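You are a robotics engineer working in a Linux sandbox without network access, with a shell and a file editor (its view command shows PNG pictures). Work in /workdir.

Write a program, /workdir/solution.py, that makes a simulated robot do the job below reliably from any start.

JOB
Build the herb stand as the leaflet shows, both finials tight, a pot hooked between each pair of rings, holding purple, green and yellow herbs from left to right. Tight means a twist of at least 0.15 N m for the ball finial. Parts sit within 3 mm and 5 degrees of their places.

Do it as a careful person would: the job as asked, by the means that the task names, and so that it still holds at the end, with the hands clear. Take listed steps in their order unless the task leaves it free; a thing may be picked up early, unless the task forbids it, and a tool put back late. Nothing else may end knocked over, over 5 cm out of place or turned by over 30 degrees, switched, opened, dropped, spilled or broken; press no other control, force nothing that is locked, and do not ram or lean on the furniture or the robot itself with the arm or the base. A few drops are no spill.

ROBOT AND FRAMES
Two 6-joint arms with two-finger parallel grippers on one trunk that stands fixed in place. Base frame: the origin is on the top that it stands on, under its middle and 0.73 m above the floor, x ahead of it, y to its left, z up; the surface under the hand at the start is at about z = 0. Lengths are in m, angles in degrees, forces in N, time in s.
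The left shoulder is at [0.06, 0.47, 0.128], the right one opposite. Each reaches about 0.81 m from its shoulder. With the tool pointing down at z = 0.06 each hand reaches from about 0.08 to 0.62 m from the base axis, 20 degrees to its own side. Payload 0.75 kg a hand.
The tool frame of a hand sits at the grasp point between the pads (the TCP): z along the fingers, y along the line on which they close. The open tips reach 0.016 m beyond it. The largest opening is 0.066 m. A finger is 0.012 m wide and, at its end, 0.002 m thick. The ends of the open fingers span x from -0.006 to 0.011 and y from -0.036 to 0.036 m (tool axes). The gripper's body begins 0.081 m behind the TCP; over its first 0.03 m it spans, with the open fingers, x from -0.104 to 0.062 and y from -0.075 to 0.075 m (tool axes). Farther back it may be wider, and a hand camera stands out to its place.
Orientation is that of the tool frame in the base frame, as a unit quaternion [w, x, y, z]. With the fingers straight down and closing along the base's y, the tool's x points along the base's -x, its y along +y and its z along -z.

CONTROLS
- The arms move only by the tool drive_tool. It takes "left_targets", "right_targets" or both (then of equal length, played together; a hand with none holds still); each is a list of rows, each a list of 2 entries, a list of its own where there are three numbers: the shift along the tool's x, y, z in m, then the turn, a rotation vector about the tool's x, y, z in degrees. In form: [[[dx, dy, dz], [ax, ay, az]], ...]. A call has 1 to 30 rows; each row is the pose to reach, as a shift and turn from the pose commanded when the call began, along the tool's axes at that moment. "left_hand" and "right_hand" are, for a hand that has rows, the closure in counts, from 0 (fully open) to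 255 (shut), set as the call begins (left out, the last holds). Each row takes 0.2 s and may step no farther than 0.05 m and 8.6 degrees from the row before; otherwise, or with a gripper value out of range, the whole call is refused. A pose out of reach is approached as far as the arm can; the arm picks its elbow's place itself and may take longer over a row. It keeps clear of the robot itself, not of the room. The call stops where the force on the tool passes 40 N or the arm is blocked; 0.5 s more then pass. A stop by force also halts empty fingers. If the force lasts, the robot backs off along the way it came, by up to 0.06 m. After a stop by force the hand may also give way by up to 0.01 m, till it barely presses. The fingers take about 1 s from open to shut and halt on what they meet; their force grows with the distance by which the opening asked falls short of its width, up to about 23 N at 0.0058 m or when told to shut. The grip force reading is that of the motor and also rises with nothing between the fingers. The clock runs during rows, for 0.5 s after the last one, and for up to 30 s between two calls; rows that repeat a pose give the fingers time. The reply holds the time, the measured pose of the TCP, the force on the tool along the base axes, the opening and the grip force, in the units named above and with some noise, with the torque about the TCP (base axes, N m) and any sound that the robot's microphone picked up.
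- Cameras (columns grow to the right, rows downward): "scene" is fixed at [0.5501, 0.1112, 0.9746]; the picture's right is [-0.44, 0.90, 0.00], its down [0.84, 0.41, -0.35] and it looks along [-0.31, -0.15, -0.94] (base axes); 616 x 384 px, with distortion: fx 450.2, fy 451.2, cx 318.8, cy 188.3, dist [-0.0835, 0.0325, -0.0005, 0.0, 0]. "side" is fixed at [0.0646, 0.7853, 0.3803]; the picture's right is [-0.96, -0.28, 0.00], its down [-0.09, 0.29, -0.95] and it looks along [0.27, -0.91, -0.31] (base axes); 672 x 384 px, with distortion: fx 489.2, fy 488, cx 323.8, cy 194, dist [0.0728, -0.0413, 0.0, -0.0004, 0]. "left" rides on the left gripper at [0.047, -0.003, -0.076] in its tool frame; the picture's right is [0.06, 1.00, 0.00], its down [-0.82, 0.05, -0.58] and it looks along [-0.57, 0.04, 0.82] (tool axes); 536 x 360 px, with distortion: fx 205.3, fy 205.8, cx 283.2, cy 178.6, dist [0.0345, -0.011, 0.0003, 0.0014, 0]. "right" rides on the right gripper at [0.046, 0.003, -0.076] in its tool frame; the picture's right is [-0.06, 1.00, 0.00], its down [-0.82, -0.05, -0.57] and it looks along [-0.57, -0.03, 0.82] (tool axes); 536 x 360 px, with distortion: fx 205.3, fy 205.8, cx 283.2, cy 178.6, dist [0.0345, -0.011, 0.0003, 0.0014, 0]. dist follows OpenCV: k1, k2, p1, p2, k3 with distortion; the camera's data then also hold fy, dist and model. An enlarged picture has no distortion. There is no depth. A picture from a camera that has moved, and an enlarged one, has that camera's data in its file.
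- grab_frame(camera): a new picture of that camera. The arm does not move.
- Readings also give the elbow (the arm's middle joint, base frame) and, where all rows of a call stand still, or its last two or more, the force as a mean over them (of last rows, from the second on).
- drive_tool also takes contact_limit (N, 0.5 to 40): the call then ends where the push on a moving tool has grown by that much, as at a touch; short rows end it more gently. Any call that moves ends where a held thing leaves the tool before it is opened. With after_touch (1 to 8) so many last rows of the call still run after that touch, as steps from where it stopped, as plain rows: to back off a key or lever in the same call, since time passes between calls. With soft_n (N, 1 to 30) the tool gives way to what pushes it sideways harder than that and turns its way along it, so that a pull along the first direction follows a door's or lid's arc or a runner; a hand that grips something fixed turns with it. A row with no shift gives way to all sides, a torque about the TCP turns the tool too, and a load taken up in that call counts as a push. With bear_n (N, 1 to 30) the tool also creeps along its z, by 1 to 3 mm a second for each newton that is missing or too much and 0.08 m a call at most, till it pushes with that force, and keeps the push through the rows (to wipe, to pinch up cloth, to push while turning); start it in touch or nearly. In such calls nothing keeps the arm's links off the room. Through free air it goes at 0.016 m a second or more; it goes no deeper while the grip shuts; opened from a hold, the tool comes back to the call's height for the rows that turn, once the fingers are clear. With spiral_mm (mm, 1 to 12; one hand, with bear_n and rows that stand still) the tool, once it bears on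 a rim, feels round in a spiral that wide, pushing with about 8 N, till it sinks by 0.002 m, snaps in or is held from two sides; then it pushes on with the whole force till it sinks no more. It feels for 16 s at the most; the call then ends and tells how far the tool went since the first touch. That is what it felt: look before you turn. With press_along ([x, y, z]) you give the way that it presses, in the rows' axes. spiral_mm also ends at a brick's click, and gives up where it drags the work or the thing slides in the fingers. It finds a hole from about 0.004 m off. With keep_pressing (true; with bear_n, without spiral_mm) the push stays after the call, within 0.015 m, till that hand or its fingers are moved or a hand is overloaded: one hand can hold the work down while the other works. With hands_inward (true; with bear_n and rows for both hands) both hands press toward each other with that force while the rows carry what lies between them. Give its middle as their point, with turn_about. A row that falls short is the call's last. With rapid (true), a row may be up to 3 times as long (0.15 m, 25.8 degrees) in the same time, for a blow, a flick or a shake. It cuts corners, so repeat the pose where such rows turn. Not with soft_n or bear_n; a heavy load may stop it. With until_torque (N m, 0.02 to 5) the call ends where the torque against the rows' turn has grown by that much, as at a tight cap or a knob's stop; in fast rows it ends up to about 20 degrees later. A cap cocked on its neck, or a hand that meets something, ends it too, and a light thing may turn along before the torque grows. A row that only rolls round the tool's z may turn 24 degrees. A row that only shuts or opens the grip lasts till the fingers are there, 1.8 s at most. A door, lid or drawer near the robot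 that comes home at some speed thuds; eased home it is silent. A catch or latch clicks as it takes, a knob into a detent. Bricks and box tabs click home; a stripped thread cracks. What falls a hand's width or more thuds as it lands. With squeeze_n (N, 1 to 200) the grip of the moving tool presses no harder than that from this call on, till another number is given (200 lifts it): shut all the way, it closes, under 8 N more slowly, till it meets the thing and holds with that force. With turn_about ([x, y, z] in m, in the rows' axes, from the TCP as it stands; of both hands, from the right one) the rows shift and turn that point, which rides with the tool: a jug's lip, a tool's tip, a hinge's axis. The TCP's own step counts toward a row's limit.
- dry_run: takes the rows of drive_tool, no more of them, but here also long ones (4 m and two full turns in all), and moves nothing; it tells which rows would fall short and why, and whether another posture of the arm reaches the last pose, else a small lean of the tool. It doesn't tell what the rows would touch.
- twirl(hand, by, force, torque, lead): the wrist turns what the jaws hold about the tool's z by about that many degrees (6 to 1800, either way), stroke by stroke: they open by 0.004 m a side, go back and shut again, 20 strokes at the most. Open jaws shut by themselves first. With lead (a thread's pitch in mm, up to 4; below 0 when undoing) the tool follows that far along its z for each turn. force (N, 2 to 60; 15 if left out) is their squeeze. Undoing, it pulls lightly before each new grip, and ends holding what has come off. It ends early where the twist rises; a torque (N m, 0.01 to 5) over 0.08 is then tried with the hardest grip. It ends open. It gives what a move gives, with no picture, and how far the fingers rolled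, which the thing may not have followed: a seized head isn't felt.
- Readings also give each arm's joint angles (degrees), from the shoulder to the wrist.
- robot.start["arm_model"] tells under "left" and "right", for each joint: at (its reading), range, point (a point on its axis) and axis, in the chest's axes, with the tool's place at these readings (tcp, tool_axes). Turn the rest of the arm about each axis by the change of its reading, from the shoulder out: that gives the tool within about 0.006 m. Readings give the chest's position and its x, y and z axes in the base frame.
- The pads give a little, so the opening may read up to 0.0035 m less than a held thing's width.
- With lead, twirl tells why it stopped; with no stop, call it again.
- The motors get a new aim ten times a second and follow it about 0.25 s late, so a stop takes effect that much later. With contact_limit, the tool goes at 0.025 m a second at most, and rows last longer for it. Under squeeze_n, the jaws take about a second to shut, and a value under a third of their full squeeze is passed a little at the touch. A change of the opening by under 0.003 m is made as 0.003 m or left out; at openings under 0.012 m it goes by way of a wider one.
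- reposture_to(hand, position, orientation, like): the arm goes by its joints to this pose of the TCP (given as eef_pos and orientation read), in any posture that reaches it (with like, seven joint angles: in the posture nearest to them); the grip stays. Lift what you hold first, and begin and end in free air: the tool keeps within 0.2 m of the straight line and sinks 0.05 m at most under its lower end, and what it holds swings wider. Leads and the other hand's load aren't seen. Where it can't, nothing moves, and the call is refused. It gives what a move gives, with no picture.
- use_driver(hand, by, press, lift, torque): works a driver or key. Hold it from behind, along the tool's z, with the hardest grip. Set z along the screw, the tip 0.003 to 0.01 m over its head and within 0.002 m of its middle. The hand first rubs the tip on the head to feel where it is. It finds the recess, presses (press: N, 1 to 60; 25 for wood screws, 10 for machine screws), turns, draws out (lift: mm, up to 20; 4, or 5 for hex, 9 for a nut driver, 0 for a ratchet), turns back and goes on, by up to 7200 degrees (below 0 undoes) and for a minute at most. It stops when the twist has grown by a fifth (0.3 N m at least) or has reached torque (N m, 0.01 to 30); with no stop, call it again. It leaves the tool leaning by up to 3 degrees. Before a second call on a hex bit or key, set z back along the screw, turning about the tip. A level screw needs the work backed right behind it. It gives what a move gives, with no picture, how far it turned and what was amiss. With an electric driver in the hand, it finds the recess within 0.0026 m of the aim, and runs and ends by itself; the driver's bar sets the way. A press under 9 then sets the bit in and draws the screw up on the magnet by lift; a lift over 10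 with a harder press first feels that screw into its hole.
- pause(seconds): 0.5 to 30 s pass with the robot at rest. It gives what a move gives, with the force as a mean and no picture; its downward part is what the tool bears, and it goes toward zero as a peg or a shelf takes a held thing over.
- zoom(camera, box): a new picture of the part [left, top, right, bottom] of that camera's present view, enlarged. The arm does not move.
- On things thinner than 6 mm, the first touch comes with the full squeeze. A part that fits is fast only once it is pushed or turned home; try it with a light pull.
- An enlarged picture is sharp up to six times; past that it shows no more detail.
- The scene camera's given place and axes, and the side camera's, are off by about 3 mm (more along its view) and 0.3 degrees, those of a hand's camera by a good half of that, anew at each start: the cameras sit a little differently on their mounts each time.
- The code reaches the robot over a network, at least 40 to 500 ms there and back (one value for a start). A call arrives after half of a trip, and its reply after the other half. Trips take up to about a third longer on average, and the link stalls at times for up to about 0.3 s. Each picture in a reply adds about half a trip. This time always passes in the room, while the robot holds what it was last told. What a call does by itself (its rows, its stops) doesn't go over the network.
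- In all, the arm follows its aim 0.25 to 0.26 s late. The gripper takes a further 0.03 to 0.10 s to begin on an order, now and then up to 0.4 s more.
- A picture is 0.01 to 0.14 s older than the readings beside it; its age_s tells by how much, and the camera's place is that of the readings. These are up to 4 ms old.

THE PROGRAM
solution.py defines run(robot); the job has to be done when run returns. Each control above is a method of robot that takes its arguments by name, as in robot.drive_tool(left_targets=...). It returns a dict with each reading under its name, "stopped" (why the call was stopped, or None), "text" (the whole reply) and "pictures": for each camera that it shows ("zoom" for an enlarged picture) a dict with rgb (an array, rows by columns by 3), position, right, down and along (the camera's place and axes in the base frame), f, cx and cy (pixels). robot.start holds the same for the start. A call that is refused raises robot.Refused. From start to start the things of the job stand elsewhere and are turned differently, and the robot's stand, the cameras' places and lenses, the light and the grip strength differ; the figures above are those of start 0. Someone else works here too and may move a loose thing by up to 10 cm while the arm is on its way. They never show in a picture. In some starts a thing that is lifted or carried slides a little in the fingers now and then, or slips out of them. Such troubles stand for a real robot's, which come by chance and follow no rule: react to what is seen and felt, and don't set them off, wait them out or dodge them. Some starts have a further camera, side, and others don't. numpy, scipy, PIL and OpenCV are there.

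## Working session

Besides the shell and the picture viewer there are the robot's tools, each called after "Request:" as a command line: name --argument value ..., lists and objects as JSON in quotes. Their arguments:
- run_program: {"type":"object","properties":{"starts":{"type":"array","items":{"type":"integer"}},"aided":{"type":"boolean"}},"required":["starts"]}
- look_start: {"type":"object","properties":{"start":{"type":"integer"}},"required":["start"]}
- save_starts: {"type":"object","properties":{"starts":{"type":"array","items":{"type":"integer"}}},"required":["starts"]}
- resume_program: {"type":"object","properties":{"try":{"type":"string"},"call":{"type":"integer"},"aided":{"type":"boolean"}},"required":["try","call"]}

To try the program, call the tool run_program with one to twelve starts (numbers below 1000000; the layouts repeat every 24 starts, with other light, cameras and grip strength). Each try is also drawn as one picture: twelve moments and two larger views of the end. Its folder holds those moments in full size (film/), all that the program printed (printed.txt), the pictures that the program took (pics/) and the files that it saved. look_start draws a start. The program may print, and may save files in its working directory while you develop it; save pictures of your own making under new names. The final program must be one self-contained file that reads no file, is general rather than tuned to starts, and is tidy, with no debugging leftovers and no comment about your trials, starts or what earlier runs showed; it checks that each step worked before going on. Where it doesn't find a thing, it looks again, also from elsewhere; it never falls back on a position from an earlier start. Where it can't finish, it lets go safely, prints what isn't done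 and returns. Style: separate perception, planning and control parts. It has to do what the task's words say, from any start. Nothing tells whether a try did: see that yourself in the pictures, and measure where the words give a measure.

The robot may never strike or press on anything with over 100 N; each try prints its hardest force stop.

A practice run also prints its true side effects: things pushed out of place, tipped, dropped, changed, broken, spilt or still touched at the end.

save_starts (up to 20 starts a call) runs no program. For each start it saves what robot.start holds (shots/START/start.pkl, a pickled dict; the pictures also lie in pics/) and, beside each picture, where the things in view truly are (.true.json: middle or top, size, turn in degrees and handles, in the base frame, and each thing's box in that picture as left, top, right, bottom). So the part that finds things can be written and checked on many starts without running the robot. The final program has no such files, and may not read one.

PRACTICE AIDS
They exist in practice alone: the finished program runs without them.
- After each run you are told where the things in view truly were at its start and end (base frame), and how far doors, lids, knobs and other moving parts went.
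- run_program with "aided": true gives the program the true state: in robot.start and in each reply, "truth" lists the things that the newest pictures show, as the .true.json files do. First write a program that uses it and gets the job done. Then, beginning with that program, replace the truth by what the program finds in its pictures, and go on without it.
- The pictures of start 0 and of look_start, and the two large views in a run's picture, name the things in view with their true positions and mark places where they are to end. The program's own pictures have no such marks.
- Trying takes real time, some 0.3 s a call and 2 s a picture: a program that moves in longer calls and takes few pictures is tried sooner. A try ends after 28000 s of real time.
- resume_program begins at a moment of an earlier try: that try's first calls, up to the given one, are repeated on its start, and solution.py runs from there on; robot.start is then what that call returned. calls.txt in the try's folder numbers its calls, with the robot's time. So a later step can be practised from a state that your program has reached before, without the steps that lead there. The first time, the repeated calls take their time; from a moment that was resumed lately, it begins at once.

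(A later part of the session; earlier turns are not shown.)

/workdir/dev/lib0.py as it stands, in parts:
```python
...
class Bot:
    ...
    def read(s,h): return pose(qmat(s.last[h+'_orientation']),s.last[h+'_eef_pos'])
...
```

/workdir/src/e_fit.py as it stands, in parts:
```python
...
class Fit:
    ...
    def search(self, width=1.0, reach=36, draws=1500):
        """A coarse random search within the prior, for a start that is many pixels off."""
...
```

Request:
run_program --starts '[158,18,168,169,170,171,172,173,175,177,178,179]' --aided true

```text
start 158: the program ran to its end; ended at 1778 s after 1231 calls; force stops 0; side effects: none; picture: runs/037_start158/film.png
truly, at the start (base frame, m): name plate middle [0.475, -0.033, 0.026], turned -90.0 degrees; square post middle [0.44, -0.258, 0.086], turned -90.0 degrees; square rail middle [0.264, -0.033, 0.026], turned -90.0 degrees; hanging pot middle [0.426, 0.287, 0.049], turned -90.0 degrees; round rail middle [0.206, -0.033, 0.024], turned -90.0 degrees; purple lavender bunch middle [0.331, -0.464, 0.022], turned 10.0 degrees; yellow camomile bunch middle [0.352, -0.324, 0.06], turned 177.0 degrees; hanging pot middle [0.311, 0.287, 0.049], turned -90.0 degrees; green basil bunch middle [0.249, -0.308, 0.06], turned -149.0 degrees; square post middle [0.44, 0.192, 0.086], turned -90.0 degrees; hanging pot middle [0.266, 0.192, 0.049], turned -90.0 degrees; ball finial middle [0.36, 0.192, 0.027], turned -90.0 degrees; ball finial middle [0.349, -0.26, 0.021], turned -92.0 degrees; herb stand foot middle [0.36, -0.033, 0.032], turned -90.0 degrees; white work board middle [0.34, -0.033, 0.017], turned -90.0 degrees; leaflet middle [0.622, 0.035, 0.133], turned -91.0 degrees
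truly, at the end (base frame, m): name plate middle [0.319, -0.033, 0.046], turned -90.0 degrees; square post middle [0.384, -0.178, 0.106], turned -92.0 degrees; square rail middle [0.384, -0.033, 0.105], turned -90.0 degrees; hanging pot middle [0.357, -0.121, 0.133], turned -90.0 degrees; round rail middle [0.383, -0.033, 0.166], turned -90.0 degrees; purple lavender bunch middle [0.348, 0.055, 0.148], turned 149.0 degrees; yellow camomile bunch middle [0.347, -0.121, 0.147], turned 147.0 degrees; hanging pot middle [0.357, -0.031, 0.133], turned -90.0 degrees; green basil bunch middle [0.347, -0.031, 0.147], turned -180.0 degrees; square post middle [0.384, 0.112, 0.106], turned 177.0 degrees; hanging pot middle [0.357, 0.054, 0.133], turned -90.0 degrees; ball finial middle [0.383, 0.112, 0.192], turned -129.0 degrees; ball finial middle [0.383, -0.178, 0.192], turned 170.0 degrees

start 18: the program ran to its end; ended at 1456 s after 1030 calls; force stops 0; side effects: none; picture: runs/037_start18/film.png
truly, at the start (base frame, m): name plate middle [0.425, 0.017, 0.026], turned -90.0 degrees; square post middle [0.39, -0.208, 0.086], turned -90.0 degrees; square rail middle [0.214, 0.017, 0.026], turned -90.0 degrees; hanging pot middle [0.376, 0.337, 0.049], turned -90.0 degrees; round rail middle [0.156, 0.017, 0.024], turned -90.0 degrees; purple lavender bunch middle [0.146, -0.252, 0.06], turned 174.0 degrees; yellow camomile bunch middle [0.373, -0.442, 0.022], turned -174.0 degrees; hanging pot middle [0.26, 0.331, 0.049], turned -2.0 degrees; green basil bunch middle [0.276, -0.424, 0.022], turned -168.0 degrees; square post middle [0.39, 0.242, 0.086], turned -90.0 degrees; hanging pot middle [0.216, 0.242, 0.049], turned -90.0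 degrees; ball finial middle [0.31, 0.242, 0.027], turned -90.0 degrees; ball finial middle [0.31, -0.208, 0.027], turned -90.0 degrees; herb stand foot middle [0.31, 0.017, 0.032], turned -90.0 degrees; white work board middle [0.29, 0.017, 0.017], turned -90.0 degrees; leaflet middle [0.561, -0.012, 0.133], turned -90.0 degrees
truly, at the end (base frame, m): name plate middle [0.27, 0.018, 0.046], turned -90.0 degrees; square post middle [0.334, -0.128, 0.106], turned -3.0 degrees; square rail middle [0.335, 0.017, 0.105], turned -90.0 degrees; hanging pot middle [0.308, -0.071, 0.133], turned -90.0 degrees; round rail middle [0.334, 0.018, 0.166], turned -90.0 degrees; purple lavender bunch middle [0.298, 0.106, 0.148], turned 84.0 degrees; yellow camomile bunch middle [0.298, -0.069, 0.148], turned -28.0 degrees; hanging pot middle [0.308, 0.018, 0.133], turned -90.0 degrees; green basil bunch middle [0.298, 0.019, 0.148], turned -175.0 degrees; square post middle [0.335, 0.162, 0.106], turned 177.0 degrees; hanging pot middle [0.308, 0.105, 0.133], turned -90.0 degrees; ball finial middle [0.334, 0.162, 0.192], turned 163.0 degrees; ball finial middle [0.334, -0.128, 0.192], turned -98.0 degrees

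start 168: the program ran to its end; ended at 1700 s after 1008 calls; force stops 0; side effects: none; picture: runs/037_start168/film.png
truly, at the start (base frame, m): name plate middle [0.425, 0.017, 0.026], turned -90.0 degrees; square post middle [0.39, -0.208, 0.086], turned -90.0 degrees; square rail middle [0.214, 0.017, 0.026], turned -90.0 degrees; hanging pot middle [0.37, 0.321, 0.049], turned -69.0 degrees; round rail middle [0.156, 0.017, 0.024], turned -90.0 degrees; purple lavender bunch middle [0.142, -0.242, 0.06], turned 77.0 degrees; yellow camomile bunch middle [0.403, -0.287, 0.06], turned -136.0 degrees; hanging pot middle [0.261, 0.337, 0.049], turned -90.0 degrees; green basil bunch middle [0.229, -0.338, 0.06], turned -76.0 degrees; square post middle [0.39, 0.242, 0.086], turned -90.0 degrees; hanging pot middle [0.216, 0.242, 0.049], turned -90.0 degrees; ball finial middle [0.316, 0.257, 0.021], turned 81.0 degrees; ball finial middle [0.31, -0.208, 0.027], turned -90.0 degrees; herb stand foot middle [0.31, 0.017, 0.032], turned -90.0 degrees; white work board middle [0.29, 0.017, 0.017], turned -90.0 degrees; leaflet middle [0.59, -0.017, 0.133], turned -90.0 degrees
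truly, at the end (base frame, m): name plate middle [0.27, 0.017, 0.046], turned -90.0 degrees; square post middle [0.334, -0.129, 0.106], turned -2.0 degrees; square rail middle [0.335, 0.016, 0.105], turned -90.0 degrees; hanging pot middle [0.308, 0.016, 0.133], turned -90.0 degrees; round rail middle [0.334, 0.017, 0.166], turned -90.0 degrees; purple lavender bunch middle [0.298, 0.105, 0.147], turned 151.0 degrees; yellow camomile bunch middle [0.297, -0.07, 0.147], turned -167.0 degrees; hanging pot middle [0.307, -0.071, 0.133], turned -90.0 degrees; green basil bunch middle [0.297, 0.016, 0.147], turned 164.0 degrees; square post middle [0.335, 0.161, 0.106], turned 177.0 degrees; hanging pot middle [0.308, 0.106, 0.133], turned -90.0 degrees; ball finial middle [0.334, 0.161, 0.192], turned -86.0 degrees; ball finial middle [0.334, -0.129, 0.192], turned -97.0 degrees

start 169: the program ran to its end; ended at 1603 s after 979 calls; force stops 0; side effects: none; picture: runs/037_start169/film.png
truly, at the start (base frame, m): name plate middle [0.375, -0.033, 0.026], turned -90.0 degrees; square post middle [0.34, -0.258, 0.086], turned -90.0 degrees; square rail middle [0.154, -0.06, 0.026], turned 88.0 degrees; hanging pot middle [0.316, 0.281, 0.049], turned 31.0 degrees; round rail middle [0.106, -0.033, 0.024], turned -90.0 degrees; purple lavender bunch middle [0.194, -0.376, 0.06], turned -176.0 degrees; yellow camomile bunch middle [0.334, -0.382, 0.06], turned 61.0 degrees; hanging pot middle [0.211, 0.287, 0.049], turned -90.0 degrees; green basil bunch middle [0.097, -0.297, 0.06], turned -82.0 degrees; square post middle [0.34, 0.192, 0.086], turned -90.0 degrees; hanging pot middle [0.166, 0.192, 0.049], turned -90.0 degrees; ball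 finial middle [0.26, 0.192, 0.027], turned -90.0 degrees; ball finial middle [0.26, -0.258, 0.027], turned -90.0 degrees; herb stand foot middle [0.26, -0.033, 0.032], turned -90.0 degrees; leaflet middle [0.521, 0.057, 0.133], turned -89.0 degrees; white work board middle [0.24, -0.033, 0.017], turned -90.0 degrees
truly, at the end (base frame, m): name plate middle [0.22, -0.032, 0.046], turned -90.0 degrees; square post middle [0.284, -0.177, 0.106], turned -3.0 degrees; square rail middle [0.285, -0.032, 0.105], turned 90.0 degrees; hanging pot middle [0.257, -0.032, 0.133], turned -90.0 degrees; round rail middle [0.283, -0.032, 0.166], turned -90.0 degrees; purple lavender bunch middle [0.247, 0.056, 0.147], turned -57.0 degrees; yellow camomile bunch middle [0.246, -0.033, 0.147], turned 45.0 degrees; hanging pot middle [0.257, -0.119, 0.133], turned -90.0 degrees; green basil bunch middle [0.247, -0.119, 0.147], turned -6.0 degrees; square post middle [0.285, 0.112, 0.106], turned 177.0 degrees; hanging pot middle [0.257, 0.056, 0.133], turned -90.0 degrees; ball finial middle [0.284, 0.112, 0.192], turned -143.0 degrees; ball finial middle [0.283, -0.177, 0.192], turned -83.0 degrees

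start 170: the program ran to its end; ended at 1439 s after 1043 calls; force stops 0; side effects: none; picture: runs/037_start170/film.png
truly, at the start (base frame, m): name plate middle [0.475, -0.033, 0.026], turned -90.0 degrees; square post middle [0.44, -0.258, 0.086], turned -90.0 degrees; square rail middle [0.264, -0.033, 0.026], turned -90.0 degrees; hanging pot middle [0.432, 0.299, 0.049], turned -104.0 degrees; round rail middle [0.206, -0.033, 0.024], turned -90.0 degrees; purple lavender bunch middle [0.452, -0.339, 0.06], turned 145.0 degrees; yellow camomile bunch middle [0.26, -0.272, 0.06], turned 80.0 degrees; hanging pot middle [0.319, 0.29, 0.049], turned -132.0 degrees; green basil bunch middle [0.227, -0.385, 0.06], turned -140.0 degrees; square post middle [0.44, 0.192, 0.086], turned -90.0 degrees; hanging pot middle [0.266, 0.192, 0.049], turned -90.0 degrees; ball finial middle [0.38, 0.203, 0.021], turned 5.0 degrees; ball finial middle [0.36, -0.258, 0.027], turned -90.0 degrees; herb stand foot middle [0.36, -0.033, 0.032], turned -90.0 degrees; white work board middle [0.34, -0.033, 0.017], turned -90.0 degrees; leaflet middle [0.631, 0.008, 0.133], turned -92.0 degrees
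truly, at the end (base frame, m): name plate middle [0.32, -0.033, 0.046], turned -90.0 degrees; square post middle [0.384, -0.178, 0.106], turned -92.0 degrees; square rail middle [0.385, -0.033, 0.105], turned -90.0 degrees; hanging pot middle [0.357, -0.121, 0.133], turned -90.0 degrees; round rail middle [0.383, -0.033, 0.166], turned 90.0 degrees; purple lavender bunch middle [0.347, 0.056, 0.147], turned 180.0 degrees; yellow camomile bunch middle [0.347, -0.12, 0.147], turned 20.0 degrees; hanging pot middle [0.357, -0.032, 0.133], turned -90.0 degrees; green basil bunch middle [0.346, -0.032, 0.147], turned 175.0 degrees; square post middle [0.384, 0.112, 0.106], turned 177.0 degrees; hanging pot middle [0.357, 0.056, 0.133], turned -90.0 degrees; ball finial middle [0.383, 0.113, 0.192], turned -130.0 degrees; ball finial middle [0.383, -0.178, 0.192], turned -95.0 degrees

start 171: the program ran to its end; ended at 1723 s after 1036 calls; force stops 0; side effects: none; picture: runs/037_start171/film.png
truly, at the start (base frame, m): name plate middle [0.425, -0.033, 0.026], turned -90.0 degrees; square post middle [0.39, -0.258, 0.086], turned -90.0 degrees; square rail middle [0.214, -0.033, 0.026], turned -90.0 degrees; hanging pot middle [0.376, 0.287, 0.049], turned -90.0 degrees; round rail middle [0.156, -0.033, 0.024], turned -90.0 degrees; purple lavender bunch middle [0.145, -0.354, 0.06], turned -89.0 degrees; yellow camomile bunch middle [0.43, -0.357, 0.06], turned -52.0 degrees; hanging pot middle [0.261, 0.287, 0.049], turned -90.0 degrees; green basil bunch middle [0.137, -0.281, 0.06], turned 159.0 degrees; square post middle [0.39, 0.192, 0.086], turned -90.0 degrees; hanging pot middle [0.216, 0.192, 0.049], turned -90.0 degrees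; ball finial middle [0.31, 0.192, 0.027], turned -90.0 degrees; ball finial middle [0.298, -0.275, 0.021], turned -80.0 degrees; herb stand foot middle [0.31, -0.033, 0.032], turned -90.0 degrees; white work board middle [0.29, -0.033, 0.017], turned -90.0 degrees; leaflet middle [0.576, -0.045, 0.133], turned -93.0 degrees
truly, at the end (base frame, m): name plate middle [0.27, -0.032, 0.046], turned -90.0 degrees; square post middle [0.334, -0.178, 0.106], turned -3.0 degrees; square rail middle [0.335, -0.033, 0.105], turned -90.0 degrees; hanging pot middle [0.307, -0.121, 0.133], turned -90.0 degrees; round rail middle [0.334, -0.032, 0.166], turned -90.0 degrees; purple lavender bunch middle [0.298, 0.055, 0.147], turned 29.0 degrees; yellow camomile bunch middle [0.296, -0.12, 0.147], turned -67.0 degrees; hanging pot middle [0.307, -0.033, 0.133], turned -90.0 degrees; green basil bunch middle [0.297, -0.033, 0.147], turned 81.0 degrees; square post middle [0.335, 0.113, 0.106], turned 177.0 degrees; hanging pot middle [0.307, 0.056, 0.133], turned -90.0 degrees; ball finial middle [0.334, 0.113, 0.192], turned -130.0 degrees; ball finial middle [0.334, -0.178, 0.192], turned 143.0 degrees

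start 172: the program ran to its end; ended at 1706 s after 1214 calls; force stops 0; side effects: none; picture: runs/037_start172/film.png
truly, at the start (base frame, m): name plate middle [0.425, 0.017, 0.026], turned -90.0 degrees; square post middle [0.39, -0.208, 0.086], turned -90.0 degrees; square rail middle [0.214, 0.017, 0.026], turned -90.0 degrees; hanging pot middle [0.376, 0.337, 0.049], turned -90.0 degrees; round rail middle [0.156, 0.017, 0.024], turned -90.0 degrees; purple lavender bunch middle [0.237, -0.28, 0.06], turned 2.0 degrees; yellow camomile bunch middle [0.397, -0.303, 0.06], turned -90.0 degrees; hanging pot middle [0.248, 0.348, 0.049], turned -147.0 degrees; green basil bunch middle [0.329, -0.337, 0.06], turned 9.0 degrees; square post middle [0.39, 0.242, 0.086], turned -90.0 degrees; hanging pot middle [0.216, 0.242, 0.049], turned -90.0 degrees; ball finial middle [0.31, 0.242, 0.027], turned -90.0 degrees; ball finial middle [0.302, -0.207, 0.022], turned 151.0 degrees; herb stand foot middle [0.31, 0.017, 0.032], turned -90.0 degrees; white work board middle [0.29, 0.017, 0.017], turned -90.0 degrees; leaflet middle [0.572, -0.028, 0.133], turned -93.0 degrees
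truly, at the end (base frame, m): name plate middle [0.27, 0.018, 0.046], turned -90.0 degrees; square post middle [0.333, -0.128, 0.106], turned -2.0 degrees; square rail middle [0.334, 0.017, 0.105], turned -90.0 degrees; hanging pot middle [0.307, 0.017, 0.133], turned -90.0 degrees; round rail middle [0.333, 0.018, 0.166], turned -90.0 degrees; purple lavender bunch middle [0.297, 0.107, 0.147], turned 48.0 degrees; yellow camomile bunch middle [0.297, -0.071, 0.147], turned -121.0 degrees; hanging pot middle [0.306, -0.071, 0.133], turned -90.0 degrees; green basil bunch middle [0.296, 0.017, 0.147], turned 6.0 degrees; square post middle [0.334, 0.162, 0.106], turned -93.0 degrees; hanging pot middle [0.307, 0.107, 0.133], turned -90.0 degrees; ball finial middle [0.333, 0.162, 0.192], turned -127.0 degrees; ball finial middle [0.332, -0.128, 0.192], turned 90.0 degrees

start 173: the program ran to its end; ended at 1405 s after 1047 calls; force stops 0; side effects: none; picture: runs/037_start173/film.png
truly, at the start (base frame, m): name plate middle [0.425, 0.017, 0.026], turned -90.0 degrees; square post middle [0.39, -0.208, 0.086], turned -90.0 degrees; square rail middle [0.214, 0.017, 0.026], turned -90.0 degrees; hanging pot middle [0.376, 0.337, 0.049], turned -90.0 degrees; round rail middle [0.156, 0.017, 0.024], turned -90.0 degrees; purple lavender bunch middle [0.305, -0.322, 0.06], turned -173.0 degrees; yellow camomile bunch middle [0.421, -0.314, 0.06], turned -49.0 degrees; hanging pot middle [0.261, 0.337, 0.049], turned -90.0 degrees; green basil bunch middle [0.168, -0.338, 0.06], turned -108.0 degrees; square post middle [0.39, 0.242, 0.086], turned -90.0 degrees; hanging pot middle [0.216, 0.242, 0.049], turned -90.0 degrees;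 ball finial middle [0.31, 0.242, 0.027], turned -90.0 degrees; ball finial middle [0.31, -0.208, 0.027], turned -90.0 degrees; herb stand foot middle [0.31, 0.017, 0.032], turned -90.0 degrees; white work board middle [0.29, 0.017, 0.017], turned -90.0 degrees; leaflet middle [0.571, 0.031, 0.133], turned -88.0 degrees
truly, at the end (base frame, m): name plate middle [0.27, 0.017, 0.046], turned -90.0 degrees; square post middle [0.334, -0.128, 0.106], turned -2.0 degrees; square rail middle [0.335, 0.017, 0.105], turned -90.0 degrees; hanging pot middle [0.307, -0.071, 0.133], turned -90.0 degrees; round rail middle [0.334, 0.018, 0.166], turned -90.0 degrees; purple lavender bunch middle [0.298, 0.107, 0.148], turned 155.0 degrees; yellow camomile bunch middle [0.295, -0.07, 0.147], turned -79.0 degrees; hanging pot middle [0.307, 0.018, 0.133], turned -90.0 degrees; green basil bunch middle [0.298, 0.018, 0.147], turned 57.0 degrees; square post middle [0.335, 0.162, 0.106], turned 177.0 degrees; hanging pot middle [0.308, 0.106, 0.133], turned -90.0 degrees; ball finial middle [0.334, 0.162, 0.192], turned -129.0 degrees; ball finial middle [0.333, -0.128, 0.192], turned -83.0 degrees

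start 175: the program ran to its end; ended at 1419 s after 1025 calls; force stops 0; side effects: none; picture: runs/037_start175/film.png
truly, at the start (base frame, m): name plate middle [0.425, 0.017, 0.026], turned -90.0 degrees; square post middle [0.39, -0.208, 0.086], turned -90.0 degrees; square rail middle [0.214, 0.017, 0.026], turned -90.0 degrees; hanging pot middle [0.374, 0.318, 0.049], turned 25.0 degrees; round rail middle [0.156, 0.017, 0.024], turned -90.0 degrees; purple lavender bunch middle [0.438, -0.283, 0.06], turned 9.0 degrees; yellow camomile bunch middle [0.206, -0.287, 0.06], turned -158.0 degrees; hanging pot middle [0.261, 0.337, 0.049], turned -90.0 degrees; green basil bunch middle [0.035, -0.272, 0.022], turned -85.0 degrees; square post middle [0.39, 0.242, 0.086], turned -90.0 degrees; hanging pot middle [0.216, 0.242, 0.049], turned -90.0 degrees; ball finial middle [0.31, 0.242, 0.027], turned -90.0 degrees; ball finial middle [0.31, -0.208, 0.027], turned -90.0 degrees; herb stand foot middle [0.31, 0.017, 0.032], turned -90.0 degrees; white work board middle [0.29, 0.017, 0.017], turned -90.0 degrees; leaflet middle [0.563, -0.018, 0.133], turned -91.0 degrees
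truly, at the end (base frame, m): name plate middle [0.27, 0.017, 0.046], turned -90.0 degrees; square post middle [0.334, -0.128, 0.106], turned -2.0 degrees; square rail middle [0.335, 0.017, 0.105], turned -90.0 degrees; hanging pot middle [0.308, 0.018, 0.133], turned -90.0 degrees; round rail middle [0.334, 0.018, 0.166], turned -90.0 degrees; purple lavender bunch middle [0.298, 0.106, 0.148], turned -22.0 degrees; yellow camomile bunch middle [0.297, -0.071, 0.147], turned 157.0 degrees; hanging pot middle [0.307, -0.07, 0.133], turned -90.0 degrees; green basil bunch middle [0.297, 0.019, 0.148], turned 154.0 degrees; square post middle [0.335, 0.162, 0.106], turned 177.0 degrees; hanging pot middle [0.308, 0.106, 0.133], turned -90.0 degrees; ball finial middle [0.334, 0.162, 0.192], turned -127.0 degrees; ball finial middle [0.333, -0.128, 0.192], turned -95.0 degrees

start 177: the program ran to its end; ended at 1823 s after 1143 calls; force stops 0; side effects: none; picture: runs/037_start177/film.png
truly, at the start (base frame, m): name plate middle [0.375, 0.017, 0.026], turned -90.0 degrees; square post middle [0.34, -0.208, 0.086], turned -90.0 degrees; square rail middle [0.164, 0.017, 0.026], turned -90.0 degrees; hanging pot middle [0.304, 0.337, 0.049], turned -172.0 degrees; round rail middle [0.106, 0.017, 0.024], turned -90.0 degrees; purple lavender bunch middle [0.122, -0.34, 0.06], turned 59.0 degrees; yellow camomile bunch middle [0.268, -0.341, 0.06], turned -126.0 degrees; hanging pot middle [0.211, 0.337, 0.049], turned -90.0 degrees; green basil bunch middle [0.109, -0.245, 0.06], turned 45.0 degrees; square post middle [0.34, 0.242, 0.086], turned -90.0 degrees; hanging pot middle [0.166, 0.242, 0.049], turned -90.0 degrees; ball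 finial middle [0.26, 0.242, 0.027], turned -90.0 degrees; ball finial middle [0.253, -0.22, 0.021], turned 12.0 degrees; herb stand foot middle [0.26, 0.017, 0.032], turned -90.0 degrees; leaflet middle [0.512, 0.03, 0.133], turned -89.0 degrees; white work board middle [0.24, 0.017, 0.017], turned -90.0 degrees
truly, at the end (base frame, m): name plate middle [0.22, 0.017, 0.046], turned -90.0 degrees; square post middle [0.284, -0.128, 0.106], turned -3.0 degrees; square rail middle [0.285, 0.017, 0.105], turned -90.0 degrees; hanging pot middle [0.258, -0.069, 0.134], turned -90.0 degrees; round rail middle [0.285, 0.018, 0.166], turned -90.0 degrees; purple lavender bunch middle [0.249, 0.105, 0.148], turned -74.0 degrees; yellow camomile bunch middle [0.248, -0.068, 0.148], turned -157.0 degrees; hanging pot middle [0.258, 0.018, 0.134], turned -90.0 degrees; green basil bunch middle [0.248, 0.019, 0.148], turned -106.0 degrees; square post middle [0.285, 0.162, 0.106], turned 177.0 degrees; hanging pot middle [0.258, 0.105, 0.134], turned -90.0 degrees; ball finial middle [0.284, 0.162, 0.192], turned -128.0 degrees; ball finial middle [0.284, -0.128, 0.192], turned 164.0 degrees

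start 178: the program ran to its end; ended at 1450 s after 990 calls; force stops 0; side effects: none; picture: runs/037_start178/film.png
truly, at the start (base frame, m): name plate middle [0.425, 0.017, 0.026], turned -90.0 degrees; square post middle [0.39, -0.208, 0.086], turned -90.0 degrees; square rail middle [0.214, 0.017, 0.026], turned -90.0 degrees; hanging pot middle [0.376, 0.337, 0.049], turned -90.0 degrees; round rail middle [0.156, 0.017, 0.024], turned -90.0 degrees; purple lavender bunch middle [0.184, -0.231, 0.06], turned -101.0 degrees; yellow camomile bunch middle [0.166, -0.315, 0.06], turned 138.0 degrees; hanging pot middle [0.277, 0.348, 0.049], turned -178.0 degrees; green basil bunch middle [0.44, -0.294, 0.06], turned -128.0 degrees; square post middle [0.39, 0.242, 0.086], turned -90.0 degrees; hanging pot middle [0.216, 0.242, 0.049], turned -90.0 degrees; ball finial middle [0.31, 0.242, 0.027], turned -90.0 degrees; ball finial middle [0.31, -0.208, 0.027], turned -90.0 degrees; herb stand foot middle [0.31, 0.017, 0.032], turned -90.0 degrees; white work board middle [0.29, 0.017, 0.017], turned -90.0 degrees; leaflet middle [0.565, -0.03, 0.133], turned -90.0 degrees
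truly, at the end (base frame, m): name plate middle [0.27, 0.017, 0.046], turned -90.0 degrees; square post middle [0.334, -0.128, 0.106], turned -3.0 degrees; square rail middle [0.335, 0.017, 0.105], turned -90.0 degrees; hanging pot middle [0.307, 0.017, 0.133], turned -90.0 degrees; round rail middle [0.334, 0.017, 0.166], turned -90.0 degrees; purple lavender bunch middle [0.298, 0.105, 0.147], turned -11.0 degrees; yellow camomile bunch middle [0.297, -0.07, 0.148], turned -161.0 degrees; hanging pot middle [0.307, -0.071, 0.133], turned -90.0 degrees; green basil bunch middle [0.296, 0.017, 0.147], turned -130.0 degrees; square post middle [0.334, 0.162, 0.106], turned 178.0 degrees; hanging pot middle [0.307, 0.105, 0.133], turned -90.0 degrees; ball finial middle [0.333, 0.162, 0.192], turned -125.0 degrees; ball finial middle [0.333, -0.128, 0.192], turned -94.0 degrees

start 179: the program ran to its end; ended at 1642 s after 1039 calls; force stops 0; side effects: none; picture: runs/037_start179/film.png
truly, at the start (base frame, m): name plate middle [0.375, 0.017, 0.026], turned -90.0 degrees; square post middle [0.34, -0.208, 0.086], turned -90.0 degrees; square rail middle [0.164, 0.017, 0.026], turned -90.0 degrees; hanging pot middle [0.326, 0.337, 0.049], turned -90.0 degrees; round rail middle [0.106, 0.017, 0.024], turned -90.0 degrees; purple lavender bunch middle [0.254, -0.43, 0.022], turned -159.0 degrees; yellow camomile bunch middle [0.282, -0.284, 0.06], turned 50.0 degrees; hanging pot middle [0.211, 0.337, 0.049], turned -90.0 degrees; green basil bunch middle [0.116, -0.26, 0.06], turned 71.0 degrees; square post middle [0.34, 0.242, 0.086], turned -90.0 degrees; hanging pot middle [0.166, 0.242, 0.049], turned -90.0 degrees;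 ball finial middle [0.273, 0.25, 0.022], turned 113.0 degrees; ball finial middle [0.26, -0.208, 0.027], turned -90.0 degrees; leaflet middle [0.538, 0.074, 0.133], turned -90.0 degrees; herb stand foot middle [0.26, 0.017, 0.032], turned -90.0 degrees; white work board middle [0.24, 0.017, 0.017], turned -90.0 degrees
truly, at the end (base frame, m): name plate middle [0.22, 0.017, 0.046], turned -90.0 degrees; square post middle [0.284, -0.128, 0.106], turned -3.0 degrees; square rail middle [0.285, 0.017, 0.105], turned -90.0 degrees; hanging pot middle [0.258, -0.07, 0.133], turned -90.0 degrees; round rail middle [0.284, 0.018, 0.166], turned -90.0 degrees; purple lavender bunch middle [0.247, 0.106, 0.148], turned -20.0 degrees; yellow camomile bunch middle [0.248, -0.07, 0.148], turned 5.0 degrees; hanging pot middle [0.258, 0.019, 0.133], turned -90.0 degrees; green basil bunch middle [0.245, 0.018, 0.148], turned -109.0 degrees; square post middle [0.285, 0.162, 0.106], turned 177.0 degrees; hanging pot middle [0.258, 0.105, 0.133], turned -90.0 degrees; ball finial middle [0.285, 0.162, 0.192], turned -127.0 degrees; ball finial middle [0.284, -0.128, 0.192], turned 3.0 degrees
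```

```bash
cd /workdir; grep -a "recognise herb\|~.*bunch\|SEARCH\|herb" runs/037_start169/dev.txt | cut -c1-200 | head -24; python3 - <<'E'
s=open('/workdir/src/f_eyes.py').read()
import re
for n in ('spot','presence','doubted'):
    m=re.search(r'    def '+n+r'\(.*?(?=\n    def |\Z)',s,re.S); print(m.group(0))
E
grep -n "bloom" src/*.py; grep -a "~.*bunch" runs/03[2-7]_*/dev.txt | sed 's/\[.*\].*tilt//' | cut -c6-150
```

```text
   [26] recognise herb 0.99 [ 107. -298.   60.] tilt 0 head 0
   [27] recognise herb 0.06 [ 142. -315.   31.] tilt 86 head 0
   [28] recognise herb 0.19 [  89. -330.   31.] tilt 86 head -100
   [29] recognise herb 0.97 [ 204. -377.   60.] tilt 0 head 0
   [30] recognise herb 0.16 [ 234. -398.   31.] tilt 86 head -0
   [31] recognise herb 0.17 [ 183. -406.   23.] tilt 86 head -120
   [32] recognise herb 0.16 [ 233. -365.   31.] tilt 86 head -120
   [33] recognise herb 0.07 [ 216. -419.   23.] tilt 86 head 80
   [37] recognise herb 0.56 [ 384. -446.   23.] tilt 86 head -60
   [38] recognise herb 0.75 [ 363. -414.   23.] tilt 85 head -60
   yellow herb ~ green basil bunch [-1.3 -1.1  0. ] yaw  tilt 0 0 {'purple': 0.0, 'yellow': 0.01}
   purple herb ~ purple lavender bunch [-1.1 -1.3  0.3] yaw  tilt 0 0 {'purple': 0.8, 'yellow': 0.0}
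   green herb ~ yellow camomile bunch [ 17.8 -32.1 -36.9] yaw  tilt 85 0 {'purple': 0.0, 'yellow': 0.01}
   [49] presence green herb 0.13793103448275862
   [51] recognise herb 0.89 [ 344. -383.   60.] tilt 0 head -0
=== step 11 purple herb at call 850 t 1396.0
ROUTE purple herb at [ 204. -377.   60.] tilt 0 spare 1.0: ('right', 4, 2.2, 'direct')
   [858] look r d1.3/0.15 marks 0.99 | purple herb 0.97/108 d0.4/0.1 E(-0.9 -0.9 0.4 t0/0)
   [861] look r d1.1/0.08 marks 0.95 | purple herb 0.93/57 d0.2/0.1 E(-0.9 -0.8 0.5 t0/0)
   [868] look r d1.1/0.07 marks 1.00 | purple herb 0.98/54 d0.7/0.7 E(-1.1 -1.1 1.5 t1/1)
   [875] look r d2.0/0.40 l d1.6/0.07 marks 0.86 | purple herb 0.79/307 d0.7/0.6 E(-0.3 -0.1 1.4 t1/0) | pot 0.74/255 d0.4/0.3
   [883] look r d0.7/0.07 l d0.3/0.10 marks 0.90 | purple herb 0.81/339 d0.6/0.3 E(-0.5 0.0 2.2 t2/2) | pot 0.74/244 d0.4/0.3
   [889] look r d0.4/0.06 l d0.6/0.11 marks 0.86 | purple herb 0.86/209 d1.0/0.0 E(-0.6 0.2 0.5 t2/2) | pot 0.77/244 d0.2/0.1
   [899] look r d2.1/0.29 l d0.8/0.11 marks 0.91 | purple herb 0.75/151 d2.1/1.6 E(0.7 -0.9 -0.5 t0/2)
    def spot(self, camera, view, kind, count, near, radius):
        """Finds up to so many more parts of a kind in a view, each checked in an enlarged picture."""
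        world, tries = self.world, count + 4 + len(kind.looks)

        guesses = guess(view, kind, hue_maps(view, world.bodies()), world, near, radius)
        while guesses and count and tries:
            middle, tries = apply(guesses[0], kind.shape.middle), tries - 1
            here = [np.linalg.norm((apply(g, kind.shape.middle) - middle)[:2]) < 0.025 for g in guesses]
            rivals, guesses = list(itertools.compress(guesses, here))[:2], [g for g, h in zip(guesses, here) if not h]
            points = apply(rivals[0], kind.shape.points)
            close = self.shoot(camera, np.concatenate([points, middle + np.kron([[1], [-1]], np.eye(3)) * 0.05]))
            maps = hue_maps(close, world.bodies())
            rivals += guess(close, kind, maps, world, middle, 0.02 if kind in RAILS else 0.035, 3)
            part, share = recognise(close, kind, rivals, world)
            if kind is POTS and share < self.SURE:
                part, share = best_fit(close, kind, tumbles(close, maps, world, middle), world.bodies())
            if share < self.SURE - 0.1 * (kind in RAILS) or not has_hues(close, maps, part) or self.doubted(camera, part):
                continue
            if clearance(apply(part.world, kind.skin)[None], 0.0, world.things([world.table]))[0] < -0.0045:
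                continue
            if kind in RAILS and has_rings(close, maps, part) != (kind is ROUND_RAILS):
                continue
            if kind is PLATES:
                part.put(lettered_side_up(close, part))
            part.spotter, part.bloom = camera, bloom(close, maps, part) if kind is HERBS else None
            world.parts.append(part)
            count -= 1
            guesses = [g for g in guesses if clearance(apply(g, kind.shape.middle)[None], 0.0, [part]) > 0.012]

    def presence(self, camera, part):
        """The share of a part's outline that an enlarged picture shows where it should be; None if it is hidden."""
        view = self.shoot(camera, part.corners())
        fit = Fit([view], self.world.bodies([part]) + [part], [part], [part]).search(draws=300).refine((5, 3, 2))
        fit.undo()
        return fit.share() if fit.expected.get(part, 0) >= 30 else None

    def doubted(self, camera, part):
        """Whether this camera has reported such a part there before, and a closer look did not bear it out."""
        return any(old.spotter == camera and old.kind is part.kind and np.linalg.norm(old.middle - part.middle) < 0.008
                   for old in self.disproved)

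src/d_world.py:33:        self.colour = self.bloom = self.grasp = self.spotter = None
src/f_eyes.py:158:def bloom(view, maps, part):
src/f_eyes.py:388:            part.spotter, part.bloom = camera, bloom(close, maps, part) if kind is HERBS else None
src/i_job.py:102:        names = max(itertools.permutations(left, len(herbs)), key=lambda order: sum(h.bloom.get(c, 0.1) for h, c in zip(herbs, order)))
032_start100/dev.txt:   green herb ~ green basil bunch  0 0 {'purple': 0.0, 'yellow': 0.06}
032_start100/dev.txt:   purple herb ~ purple lavender bunch  1 0 {'purple': 0.88, 'yellow': 0.0}
032_start100/dev.txt:   yellow herb ~ yellow camomile bunch  0 0 {'purple': 0.0, 'yellow': 0.79}
032_start101/dev.txt:   purple herb ~ purple lavender bunch  1 0 {'purple': 0.84, 'yellow': 0.0}
032_start101/dev.txt:   green herb ~ green basil bunch  1 0 {'purple': 0.0, 'yellow': 0.01}
032_start101/dev.txt:   yellow herb ~ yellow camomile bunch  0 0 {'purple': 0.0, 'yellow': 0.65}
032_start102/dev.txt:   yellow herb ~ yellow camomile bunch  86 88 {'purple': 0.0, 'yellow': 0.3}
032_start102/dev.txt:   green herb ~ green basil bunch  0 0 {'purple': 0.0, 'yellow': 0.01}
032_start102/dev.txt:   purple herb ~ purple lavender bunch  86 88 {'purple': 0.19, 'yellow': 0.0}
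032_start103/dev.txt:   green herb ~ green basil bunch  86 88 {'purple': 0.0, 'yellow': 0.26}
032_start103/dev.txt:   purple herb ~ purple lavender bunch  0 0 {'purple': 0.77, 'yellow': 0.0}
032_start103/dev.txt:   yellow herb ~ yellow camomile bunch  0 0 {'purple': 0.0, 'yellow': 0.65}
032_start104/dev.txt:   yellow herb ~ yellow camomile bunch  86 88 {'purple': 0.0, 'yellow': 0.19}
032_start104/dev.txt:   green herb ~ green basil bunch  1 0 {'purple': 0.0, 'yellow': 0.0}
032_start104/dev.txt:   purple herb ~ purple lavender bunch  0 0 {'purple': 0.93, 'yellow': 0.0}
032_start105/dev.txt:   green herb ~ green basil bunch  0 0 {'purple': 0.0, 'yellow': 0.03}
032_start105/dev.txt:   purple herb ~ purple lavender bunch  1 0 {'purple': 0.8, 'yellow': 0.0}
032_start105/dev.txt:   yellow herb ~ yellow camomile bunch  1 0 {'purple': 0.0, 'yellow': 0.62}
032_start106/dev.txt:   green herb ~ green basil bunch  0 0 {'purple': 0.0, 'yellow': 0.0}
032_start106/dev.txt:   purple herb ~ purple lavender bunch  1 0 {'purple': 0.77, 'yellow': 0.0}
032_start106/dev.txt:   yellow herb ~ yellow camomile bunch  0 0 {'purple': 0.0, 'yellow': 0.58}
032_start107/dev.txt:   green herb ~ green basil bunch  0 0 {'purple': 0.0, 'yellow': 0.05}
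032_start107/dev.txt:   yellow herb ~ yellow camomile bunch  0 0 {'purple': 0.0, 'yellow': 0.68}
032_start107/dev.txt:   purple herb ~ purple lavender bunch  86 88 {'purple': 0.09, 'yellow': 0.0}
032_start96/dev.txt:   green herb ~ green basil bunch  1 0 {'purple': 0.0, 'yellow': 0.0}
032_start96/dev.txt:   purple herb ~ purple lavender bunch  0 0 {'purple': 0.79, 'yellow': 0.0}
032_start96/dev.txt:   yellow herb ~ yellow camomile bunch  1 0 {'purple': 0.0, 'yellow': 0.66}
032_start97/dev.txt:   green herb ~ green basil bunch  1 0 {'purple': 0.0, 'yellow': 0.03}
032_start97/dev.txt:   purple herb ~ purple lavender bunch  1 0 {'purple': 0.82, 'yellow': 0.0}
032_start97/dev.txt:   yellow herb ~ yellow camomile bunch  0 0 {'purple': 0.0, 'yellow': 0.64}
032_start98/dev.txt:   green herb ~ green basil bunch  0 0 {'purple': 0.0, 'yellow': 0.03}
032_start98/dev.txt:   purple herb ~ purple lavender bunch  0 0 {'purple': 0.89, 'yellow': 0.0}
032_start98/dev.txt:   yellow herb ~ yellow camomile bunch  1 0 {'purple': 0.0, 'yellow': 0.63}
032_start99/dev.txt:   green herb ~ green basil bunch  0 0 {'purple': 0.0, 'yellow': 0.04}
032_start99/dev.txt:   purple herb ~ purple lavender bunch  0 0 {'purple': 0.84, 'yellow': 0.0}
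032_start99/dev.txt:   yellow herb ~ yellow camomile bunch  1 0 {'purple': 0.0, 'yellow': 0.64}
034_start120/dev.txt:   green herb ~ green basil bunch  0 0 {'purple': 0.0, 'yellow': 0.04}
034_start120/dev.txt:   purple herb ~ purple lavender bunch  1 0 {'purple': 0.84, 'yellow': 0.0}
034_start120/dev.txt:   yellow herb ~ yellow camomile bunch  0 0 {'purple': 0.0, 'yellow': 0.69}
034_start121/dev.txt:   green herb ~ green basil bunch  0 0 {'purple': 0.0, 'yellow': 0.06}
034_start121/dev.txt:   purple herb ~ purple lavender bunch  1 0 {'purple': 0.83, 'yellow': 0.0}
034_start121/dev.txt:   yellow herb ~ yellow camomile bunch  0 0 {'purple': 0.0, 'yellow': 0.7}
034_start122/dev.txt:   green herb ~ green basil bunch  1 0 {'purple': 0.0, 'yellow': 0.01}
034_start122/dev.txt:   purple herb ~ purple lavender bunch  0 0 {'purple': 0.79, 'yellow': 0.0}
034_start122/dev.txt:   yellow herb ~ yellow camomile bunch  1 0 {'purple': 0.0, 'yellow': 0.66}
034_start126/dev.txt:   green herb ~ green basil bunch  0 0 {'purple': 0.0, 'yellow': 0.09}
034_start126/dev.txt:   yellow herb ~ yellow camomile bunch  86 88 {'purple': 0.0, 'yellow': 0.4}
034_start126/dev.txt:   purple herb ~ purple lavender bunch  86 88 {'purple': 0.18, 'yellow': 0.0}
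035_start120/dev.txt:   green herb ~ green basil bunch  1 0 {'purple': 0.0, 'yellow': 0.04}
035_start120/dev.txt:   purple herb ~ purple lavender bunch  1 0 {'purple': 0.84, 'yellow': 0.0}
035_start120/dev.txt:   yellow herb ~ yellow camomile bunch  0 0 {'purple': 0.0, 'yellow': 0.7}
035_start127/dev.txt:   green herb ~ green basil bunch  86 88 {'purple': 0.0, 'yellow': 0.25}
035_start127/dev.txt:   purple herb ~ purple lavender bunch  1 0 {'purple': 0.81, 'yellow': 0.0}
035_start127/dev.txt:   yellow herb ~ yellow camomile bunch  0 0 {'purple': 0.0, 'yellow': 0.57}
035_start130/dev.txt:   purple herb ~ purple lavender bunch  0 0 {'purple': 0.86, 'yellow': 0.0}
035_start130/dev.txt:   green herb ~ green basil bunch  1 0 {'purple': 0.0, 'yellow': 0.0}
035_start130/dev.txt:   yellow herb ~ yellow camomile bunch  0 0 {'purple': 0.0, 'yellow': 0.56}
035_start132/dev.txt:   purple herb ~ green basil bunch  1 0 {'purple': 0.0, 'yellow': 0.0}
035_start132/dev.txt:   yellow herb ~ yellow camomile bunch  0 0 {'purple': 0.0, 'yellow': 0.7}
035_start132/dev.txt:   green herb ~ purple lavender bunch  86 90 {'purple': 0.0, 'yellow': 0.0}
036_start126/dev.txt:   green herb ~ green basil bunch  0 0 {'purple': 0.0, 'yellow': 0.09}
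036_start126/dev.txt:   yellow herb ~ yellow camomile bunch  86 88 {'purple': 0.0, 'yellow': 0.4}
036_start126/dev.txt:   purple herb ~ purple lavender bunch  86 88 {'purple': 0.18, 'yellow': 0.0}
036_start156/dev.txt:   green herb ~ green basil bunch  1 0 {'purple': 0.0, 'yellow': 0.01}
036_start156/dev.txt:   purple herb ~ purple lavender bunch  87 90 {'purple': 0.28, 'yellow': 0.0}
036_start156/dev.txt:   yellow herb ~ yellow camomile bunch  1 0 {'purple': 0.0, 'yellow': 0.7}
036_start157/dev.txt:   green herb ~ green basil bunch  0 0 {'purple': 0.0, 'yellow': 0.01}
036_start157/dev.txt:   yellow herb ~ yellow camomile bunch  86 88 {'purple': 0.0, 'yellow': 0.37}
036_start157/dev.txt:   purple herb ~ purple lavender bunch  1 0 {'purple': 0.79, 'yellow': 0.0}
036_start158/dev.txt:   green herb ~ green basil bunch  1 0 {'purple': 0.0, 'yellow': 0.03}
036_start158/dev.txt:   purple herb ~ purple lavender bunch  86 88 {'purple': 0.21, 'yellow': 0.0}
036_start158/dev.txt:   yellow herb ~ yellow camomile bunch  0 0 {'purple': 0.0, 'yellow': 0.61}
036_start159/dev.txt:   green herb ~ green basil bunch  0 0 {'purple': 0.0, 'yellow': 0.02}
036_start159/dev.txt:   purple herb ~ purple lavender bunch  1 0 {'purple': 0.83, 'yellow': 0.0}
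036_start159/dev.txt:   yellow herb ~ yellow camomile bunch  0 0 {'purple': 0.0, 'yellow': 0.68}
036_start160/dev.txt:   green herb ~ green basil bunch  0 0 {'purple': 0.0, 'yellow': 0.03}
036_start160/dev.txt:   purple herb ~ purple lavender bunch  0 0 {'purple': 0.74, 'yellow': 0.0}
036_start160/dev.txt:   yellow herb ~ yellow camomile bunch  1 0 {'purple': 0.0, 'yellow': 0.76}
036_start163/dev.txt:   green herb ~ green basil bunch  0 0 {'purple': 0.0, 'yellow': 0.0}
036_start163/dev.txt:   purple herb ~ purple lavender bunch  1 0 {'purple': 0.79, 'yellow': 0.0}
036_start163/dev.txt:   yellow herb ~ yellow camomile bunch  0 0 {'purple': 0.0, 'yellow': 0.1}
036_start164/dev.txt:   purple herb ~ purple lavender bunch  86 88 {'purple': 0.39, 'yellow': 0.0}
036_start164/dev.txt:   green herb ~ green basil bunch  1 0 {'purple': 0.0, 'yellow': 0.02}
036_start164/dev.txt:   yellow herb ~ yellow camomile bunch  0 0 {'purple': 0.0, 'yellow': 0.58}
036_start165/dev.txt:   yellow herb ~ yellow camomile bunch  86 88 {'purple': 0.0, 'yellow': 0.49}
036_start165/dev.txt:   purple herb ~ purple lavender bunch  1 0 {'purple': 0.84, 'yellow': 0.0}
036_start165/dev.txt:   green herb ~ green basil bunch  1 0 {'purple': 0.0, 'yellow': 0.02}
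036_start167/dev.txt:   purple herb ~ purple lavender bunch  0 0 {'purple': 0.87, 'yellow': 0.0}
036_start167/dev.txt:   green herb ~ green basil bunch  1 0 {'purple': 0.0, 'yellow': 0.01}
036_start167/dev.txt:   yellow herb ~ yellow camomile bunch  1 0 {'purple': 0.0, 'yellow': 0.66}
036_start17/dev.txt:   purple herb ~ purple lavender bunch  1 0 {'purple': 0.77, 'yellow': 0.0}
036_start17/dev.txt:   green herb ~ green basil bunch  1 0 {'purple': 0.0, 'yellow': 0.01}
036_start17/dev.txt:   yellow herb ~ yellow camomile bunch  0 0 {'purple': 0.0, 'yellow': 0.65}
036_start18/dev.txt:   purple herb ~ purple lavender bunch  0 0 {'purple': 0.83, 'yellow': 0.0}
036_start18/dev.txt:   green herb ~ green basil bunch  86 88 {'purple': 0.0, 'yellow': 0.19}
036_start18/dev.txt:   yellow herb ~ yellow camomile bunch  86 88 {'purple': 0.0, 'yellow': 0.22}
037_start158/dev.txt:   green herb ~ green basil bunch  1 0 {'purple': 0.0, 'yellow': 0.02}
037_start158/dev.txt:   purple herb ~ purple lavender bunch  86 88 {'purple': 0.21, 'yellow': 0.0}
037_start158/dev.txt:   yellow herb ~ yellow camomile bunch  1 0 {'purple': 0.0, 'yellow': 0.6}
037_start168/dev.txt:   green herb ~ green basil bunch  0 0 {'purple': 0.0, 'yellow': 0.01}
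037_start168/dev.txt:   purple herb ~ purple lavender bunch  0 0 {'purple': 0.82, 'yellow': 0.0}
037_start168/dev.txt:   yellow herb ~ yellow camomile bunch  0 0 {'purple': 0.0, 'yellow': 0.74}
037_start169/dev.txt:   yellow herb ~ green basil bunch  0 0 {'purple': 0.0, 'yellow': 0.01}
037_start169/dev.txt:   purple herb ~ purple lavender bunch  0 0 {'purple': 0.8, 'yellow': 0.0}
037_start169/dev.txt:   green herb ~ yellow camomile bunch  85 0 {'purple': 0.0, 'yellow': 0.01}
037_start170/dev.txt:   green herb ~ green basil bunch  1 0 {'purple': 0.0, 'yellow': 0.01}
037_start170/dev.txt:   purple herb ~ purple lavender bunch  0 0 {'purple': 0.9, 'yellow': 0.0}
037_start170/dev.txt:   yellow herb ~ yellow camomile bunch  1 0 {'purple': 0.0, 'yellow': 0.62}
037_start171/dev.txt:   green herb ~ green basil bunch  1 0 {'purple': 0.0, 'yellow': 0.0}
037_start171/dev.txt:   yellow herb ~ yellow camomile bunch  0 0 {'purple': 0.0, 'yellow': 0.63}
037_start171/dev.txt:   purple herb ~ purple lavender bunch  1 0 {'purple': 0.02, 'yellow': 0.0}
037_start172/dev.txt:   green herb ~ green basil bunch  1 0 {'purple': 0.0, 'yellow': 0.01}
037_start172/dev.txt:   purple herb ~ purple lavender bunch  0 0 {'purple': 0.79, 'yellow': 0.0}
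037_start172/dev.txt:   yellow herb ~ yellow camomile bunch  0 0 {'purple': 0.0, 'yellow': 0.73}
037_start173/dev.txt:   purple herb ~ purple lavender bunch  0 0 {'purple': 0.8, 'yellow': 0.0}
037_start173/dev.txt:   green herb ~ green basil bunch  1 0 {'purple': 0.0, 'yellow': 0.02}
037_start173/dev.txt:   yellow herb ~ yellow camomile bunch  0 0 {'purple': 0.0, 'yellow': 0.74}
037_start175/dev.txt:   green herb ~ green basil bunch  86 88 {'purple': 0.0, 'yellow': 0.34}
037_start175/dev.txt:   purple herb ~ purple lavender bunch  0 0 {'purple': 0.72, 'yellow': 0.0}
037_start175/dev.txt:   yellow herb ~ yellow camomile bunch  1 0 {'purple': 0.0, 'yellow': 0.77}
037_start177/dev.txt:   green herb ~ green basil bunch  0 0 {'purple': 0.0, 'yellow': 0.03}
037_start177/dev.txt:   yellow herb ~ yellow camomile bunch  1 0 {'purple': 0.0, 'yellow': 0.71}
037_start177/dev.txt:   purple herb ~ purple lavender bunch  1 0 {'purple': 0.34, 'yellow': 0.0}
037_start178/dev.txt:   green herb ~ green basil bunch  0 0 {'purple': 0.0, 'yellow': 0.01}
037_start178/dev.txt:   purple herb ~ purple lavender bunch  0 0 {'purple': 0.84, 'yellow': 0.0}
037_start178/dev.txt:   yellow herb ~ yellow camomile bunch  0 0 {'purple': 0.0, 'yellow': 0.6}
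037_start179/dev.txt:   green herb ~ green basil bunch  0 0 {'purple': 0.0, 'yellow': 0.03}
037_start179/dev.txt:   yellow herb ~ yellow camomile bunch  0 0 {'purple': 0.0, 'yellow': 0.65}
037_start179/dev.txt:   purple herb ~ purple lavender bunch  86 88 {'purple': 0.17, 'yellow': 0.0}
037_start18/dev.txt:   purple herb ~ purple lavender bunch  0 0 {'purple': 0.82, 'yellow': 0.0}
037_start18/dev.txt:   green herb ~ green basil bunch  86 88 {'purple': 0.0, 'yellow': 0.2}
037_start18/dev.txt:   yellow herb ~ yellow camomile bunch  86 88 {'purple': 0.0, 'yellow': 0.22}
```

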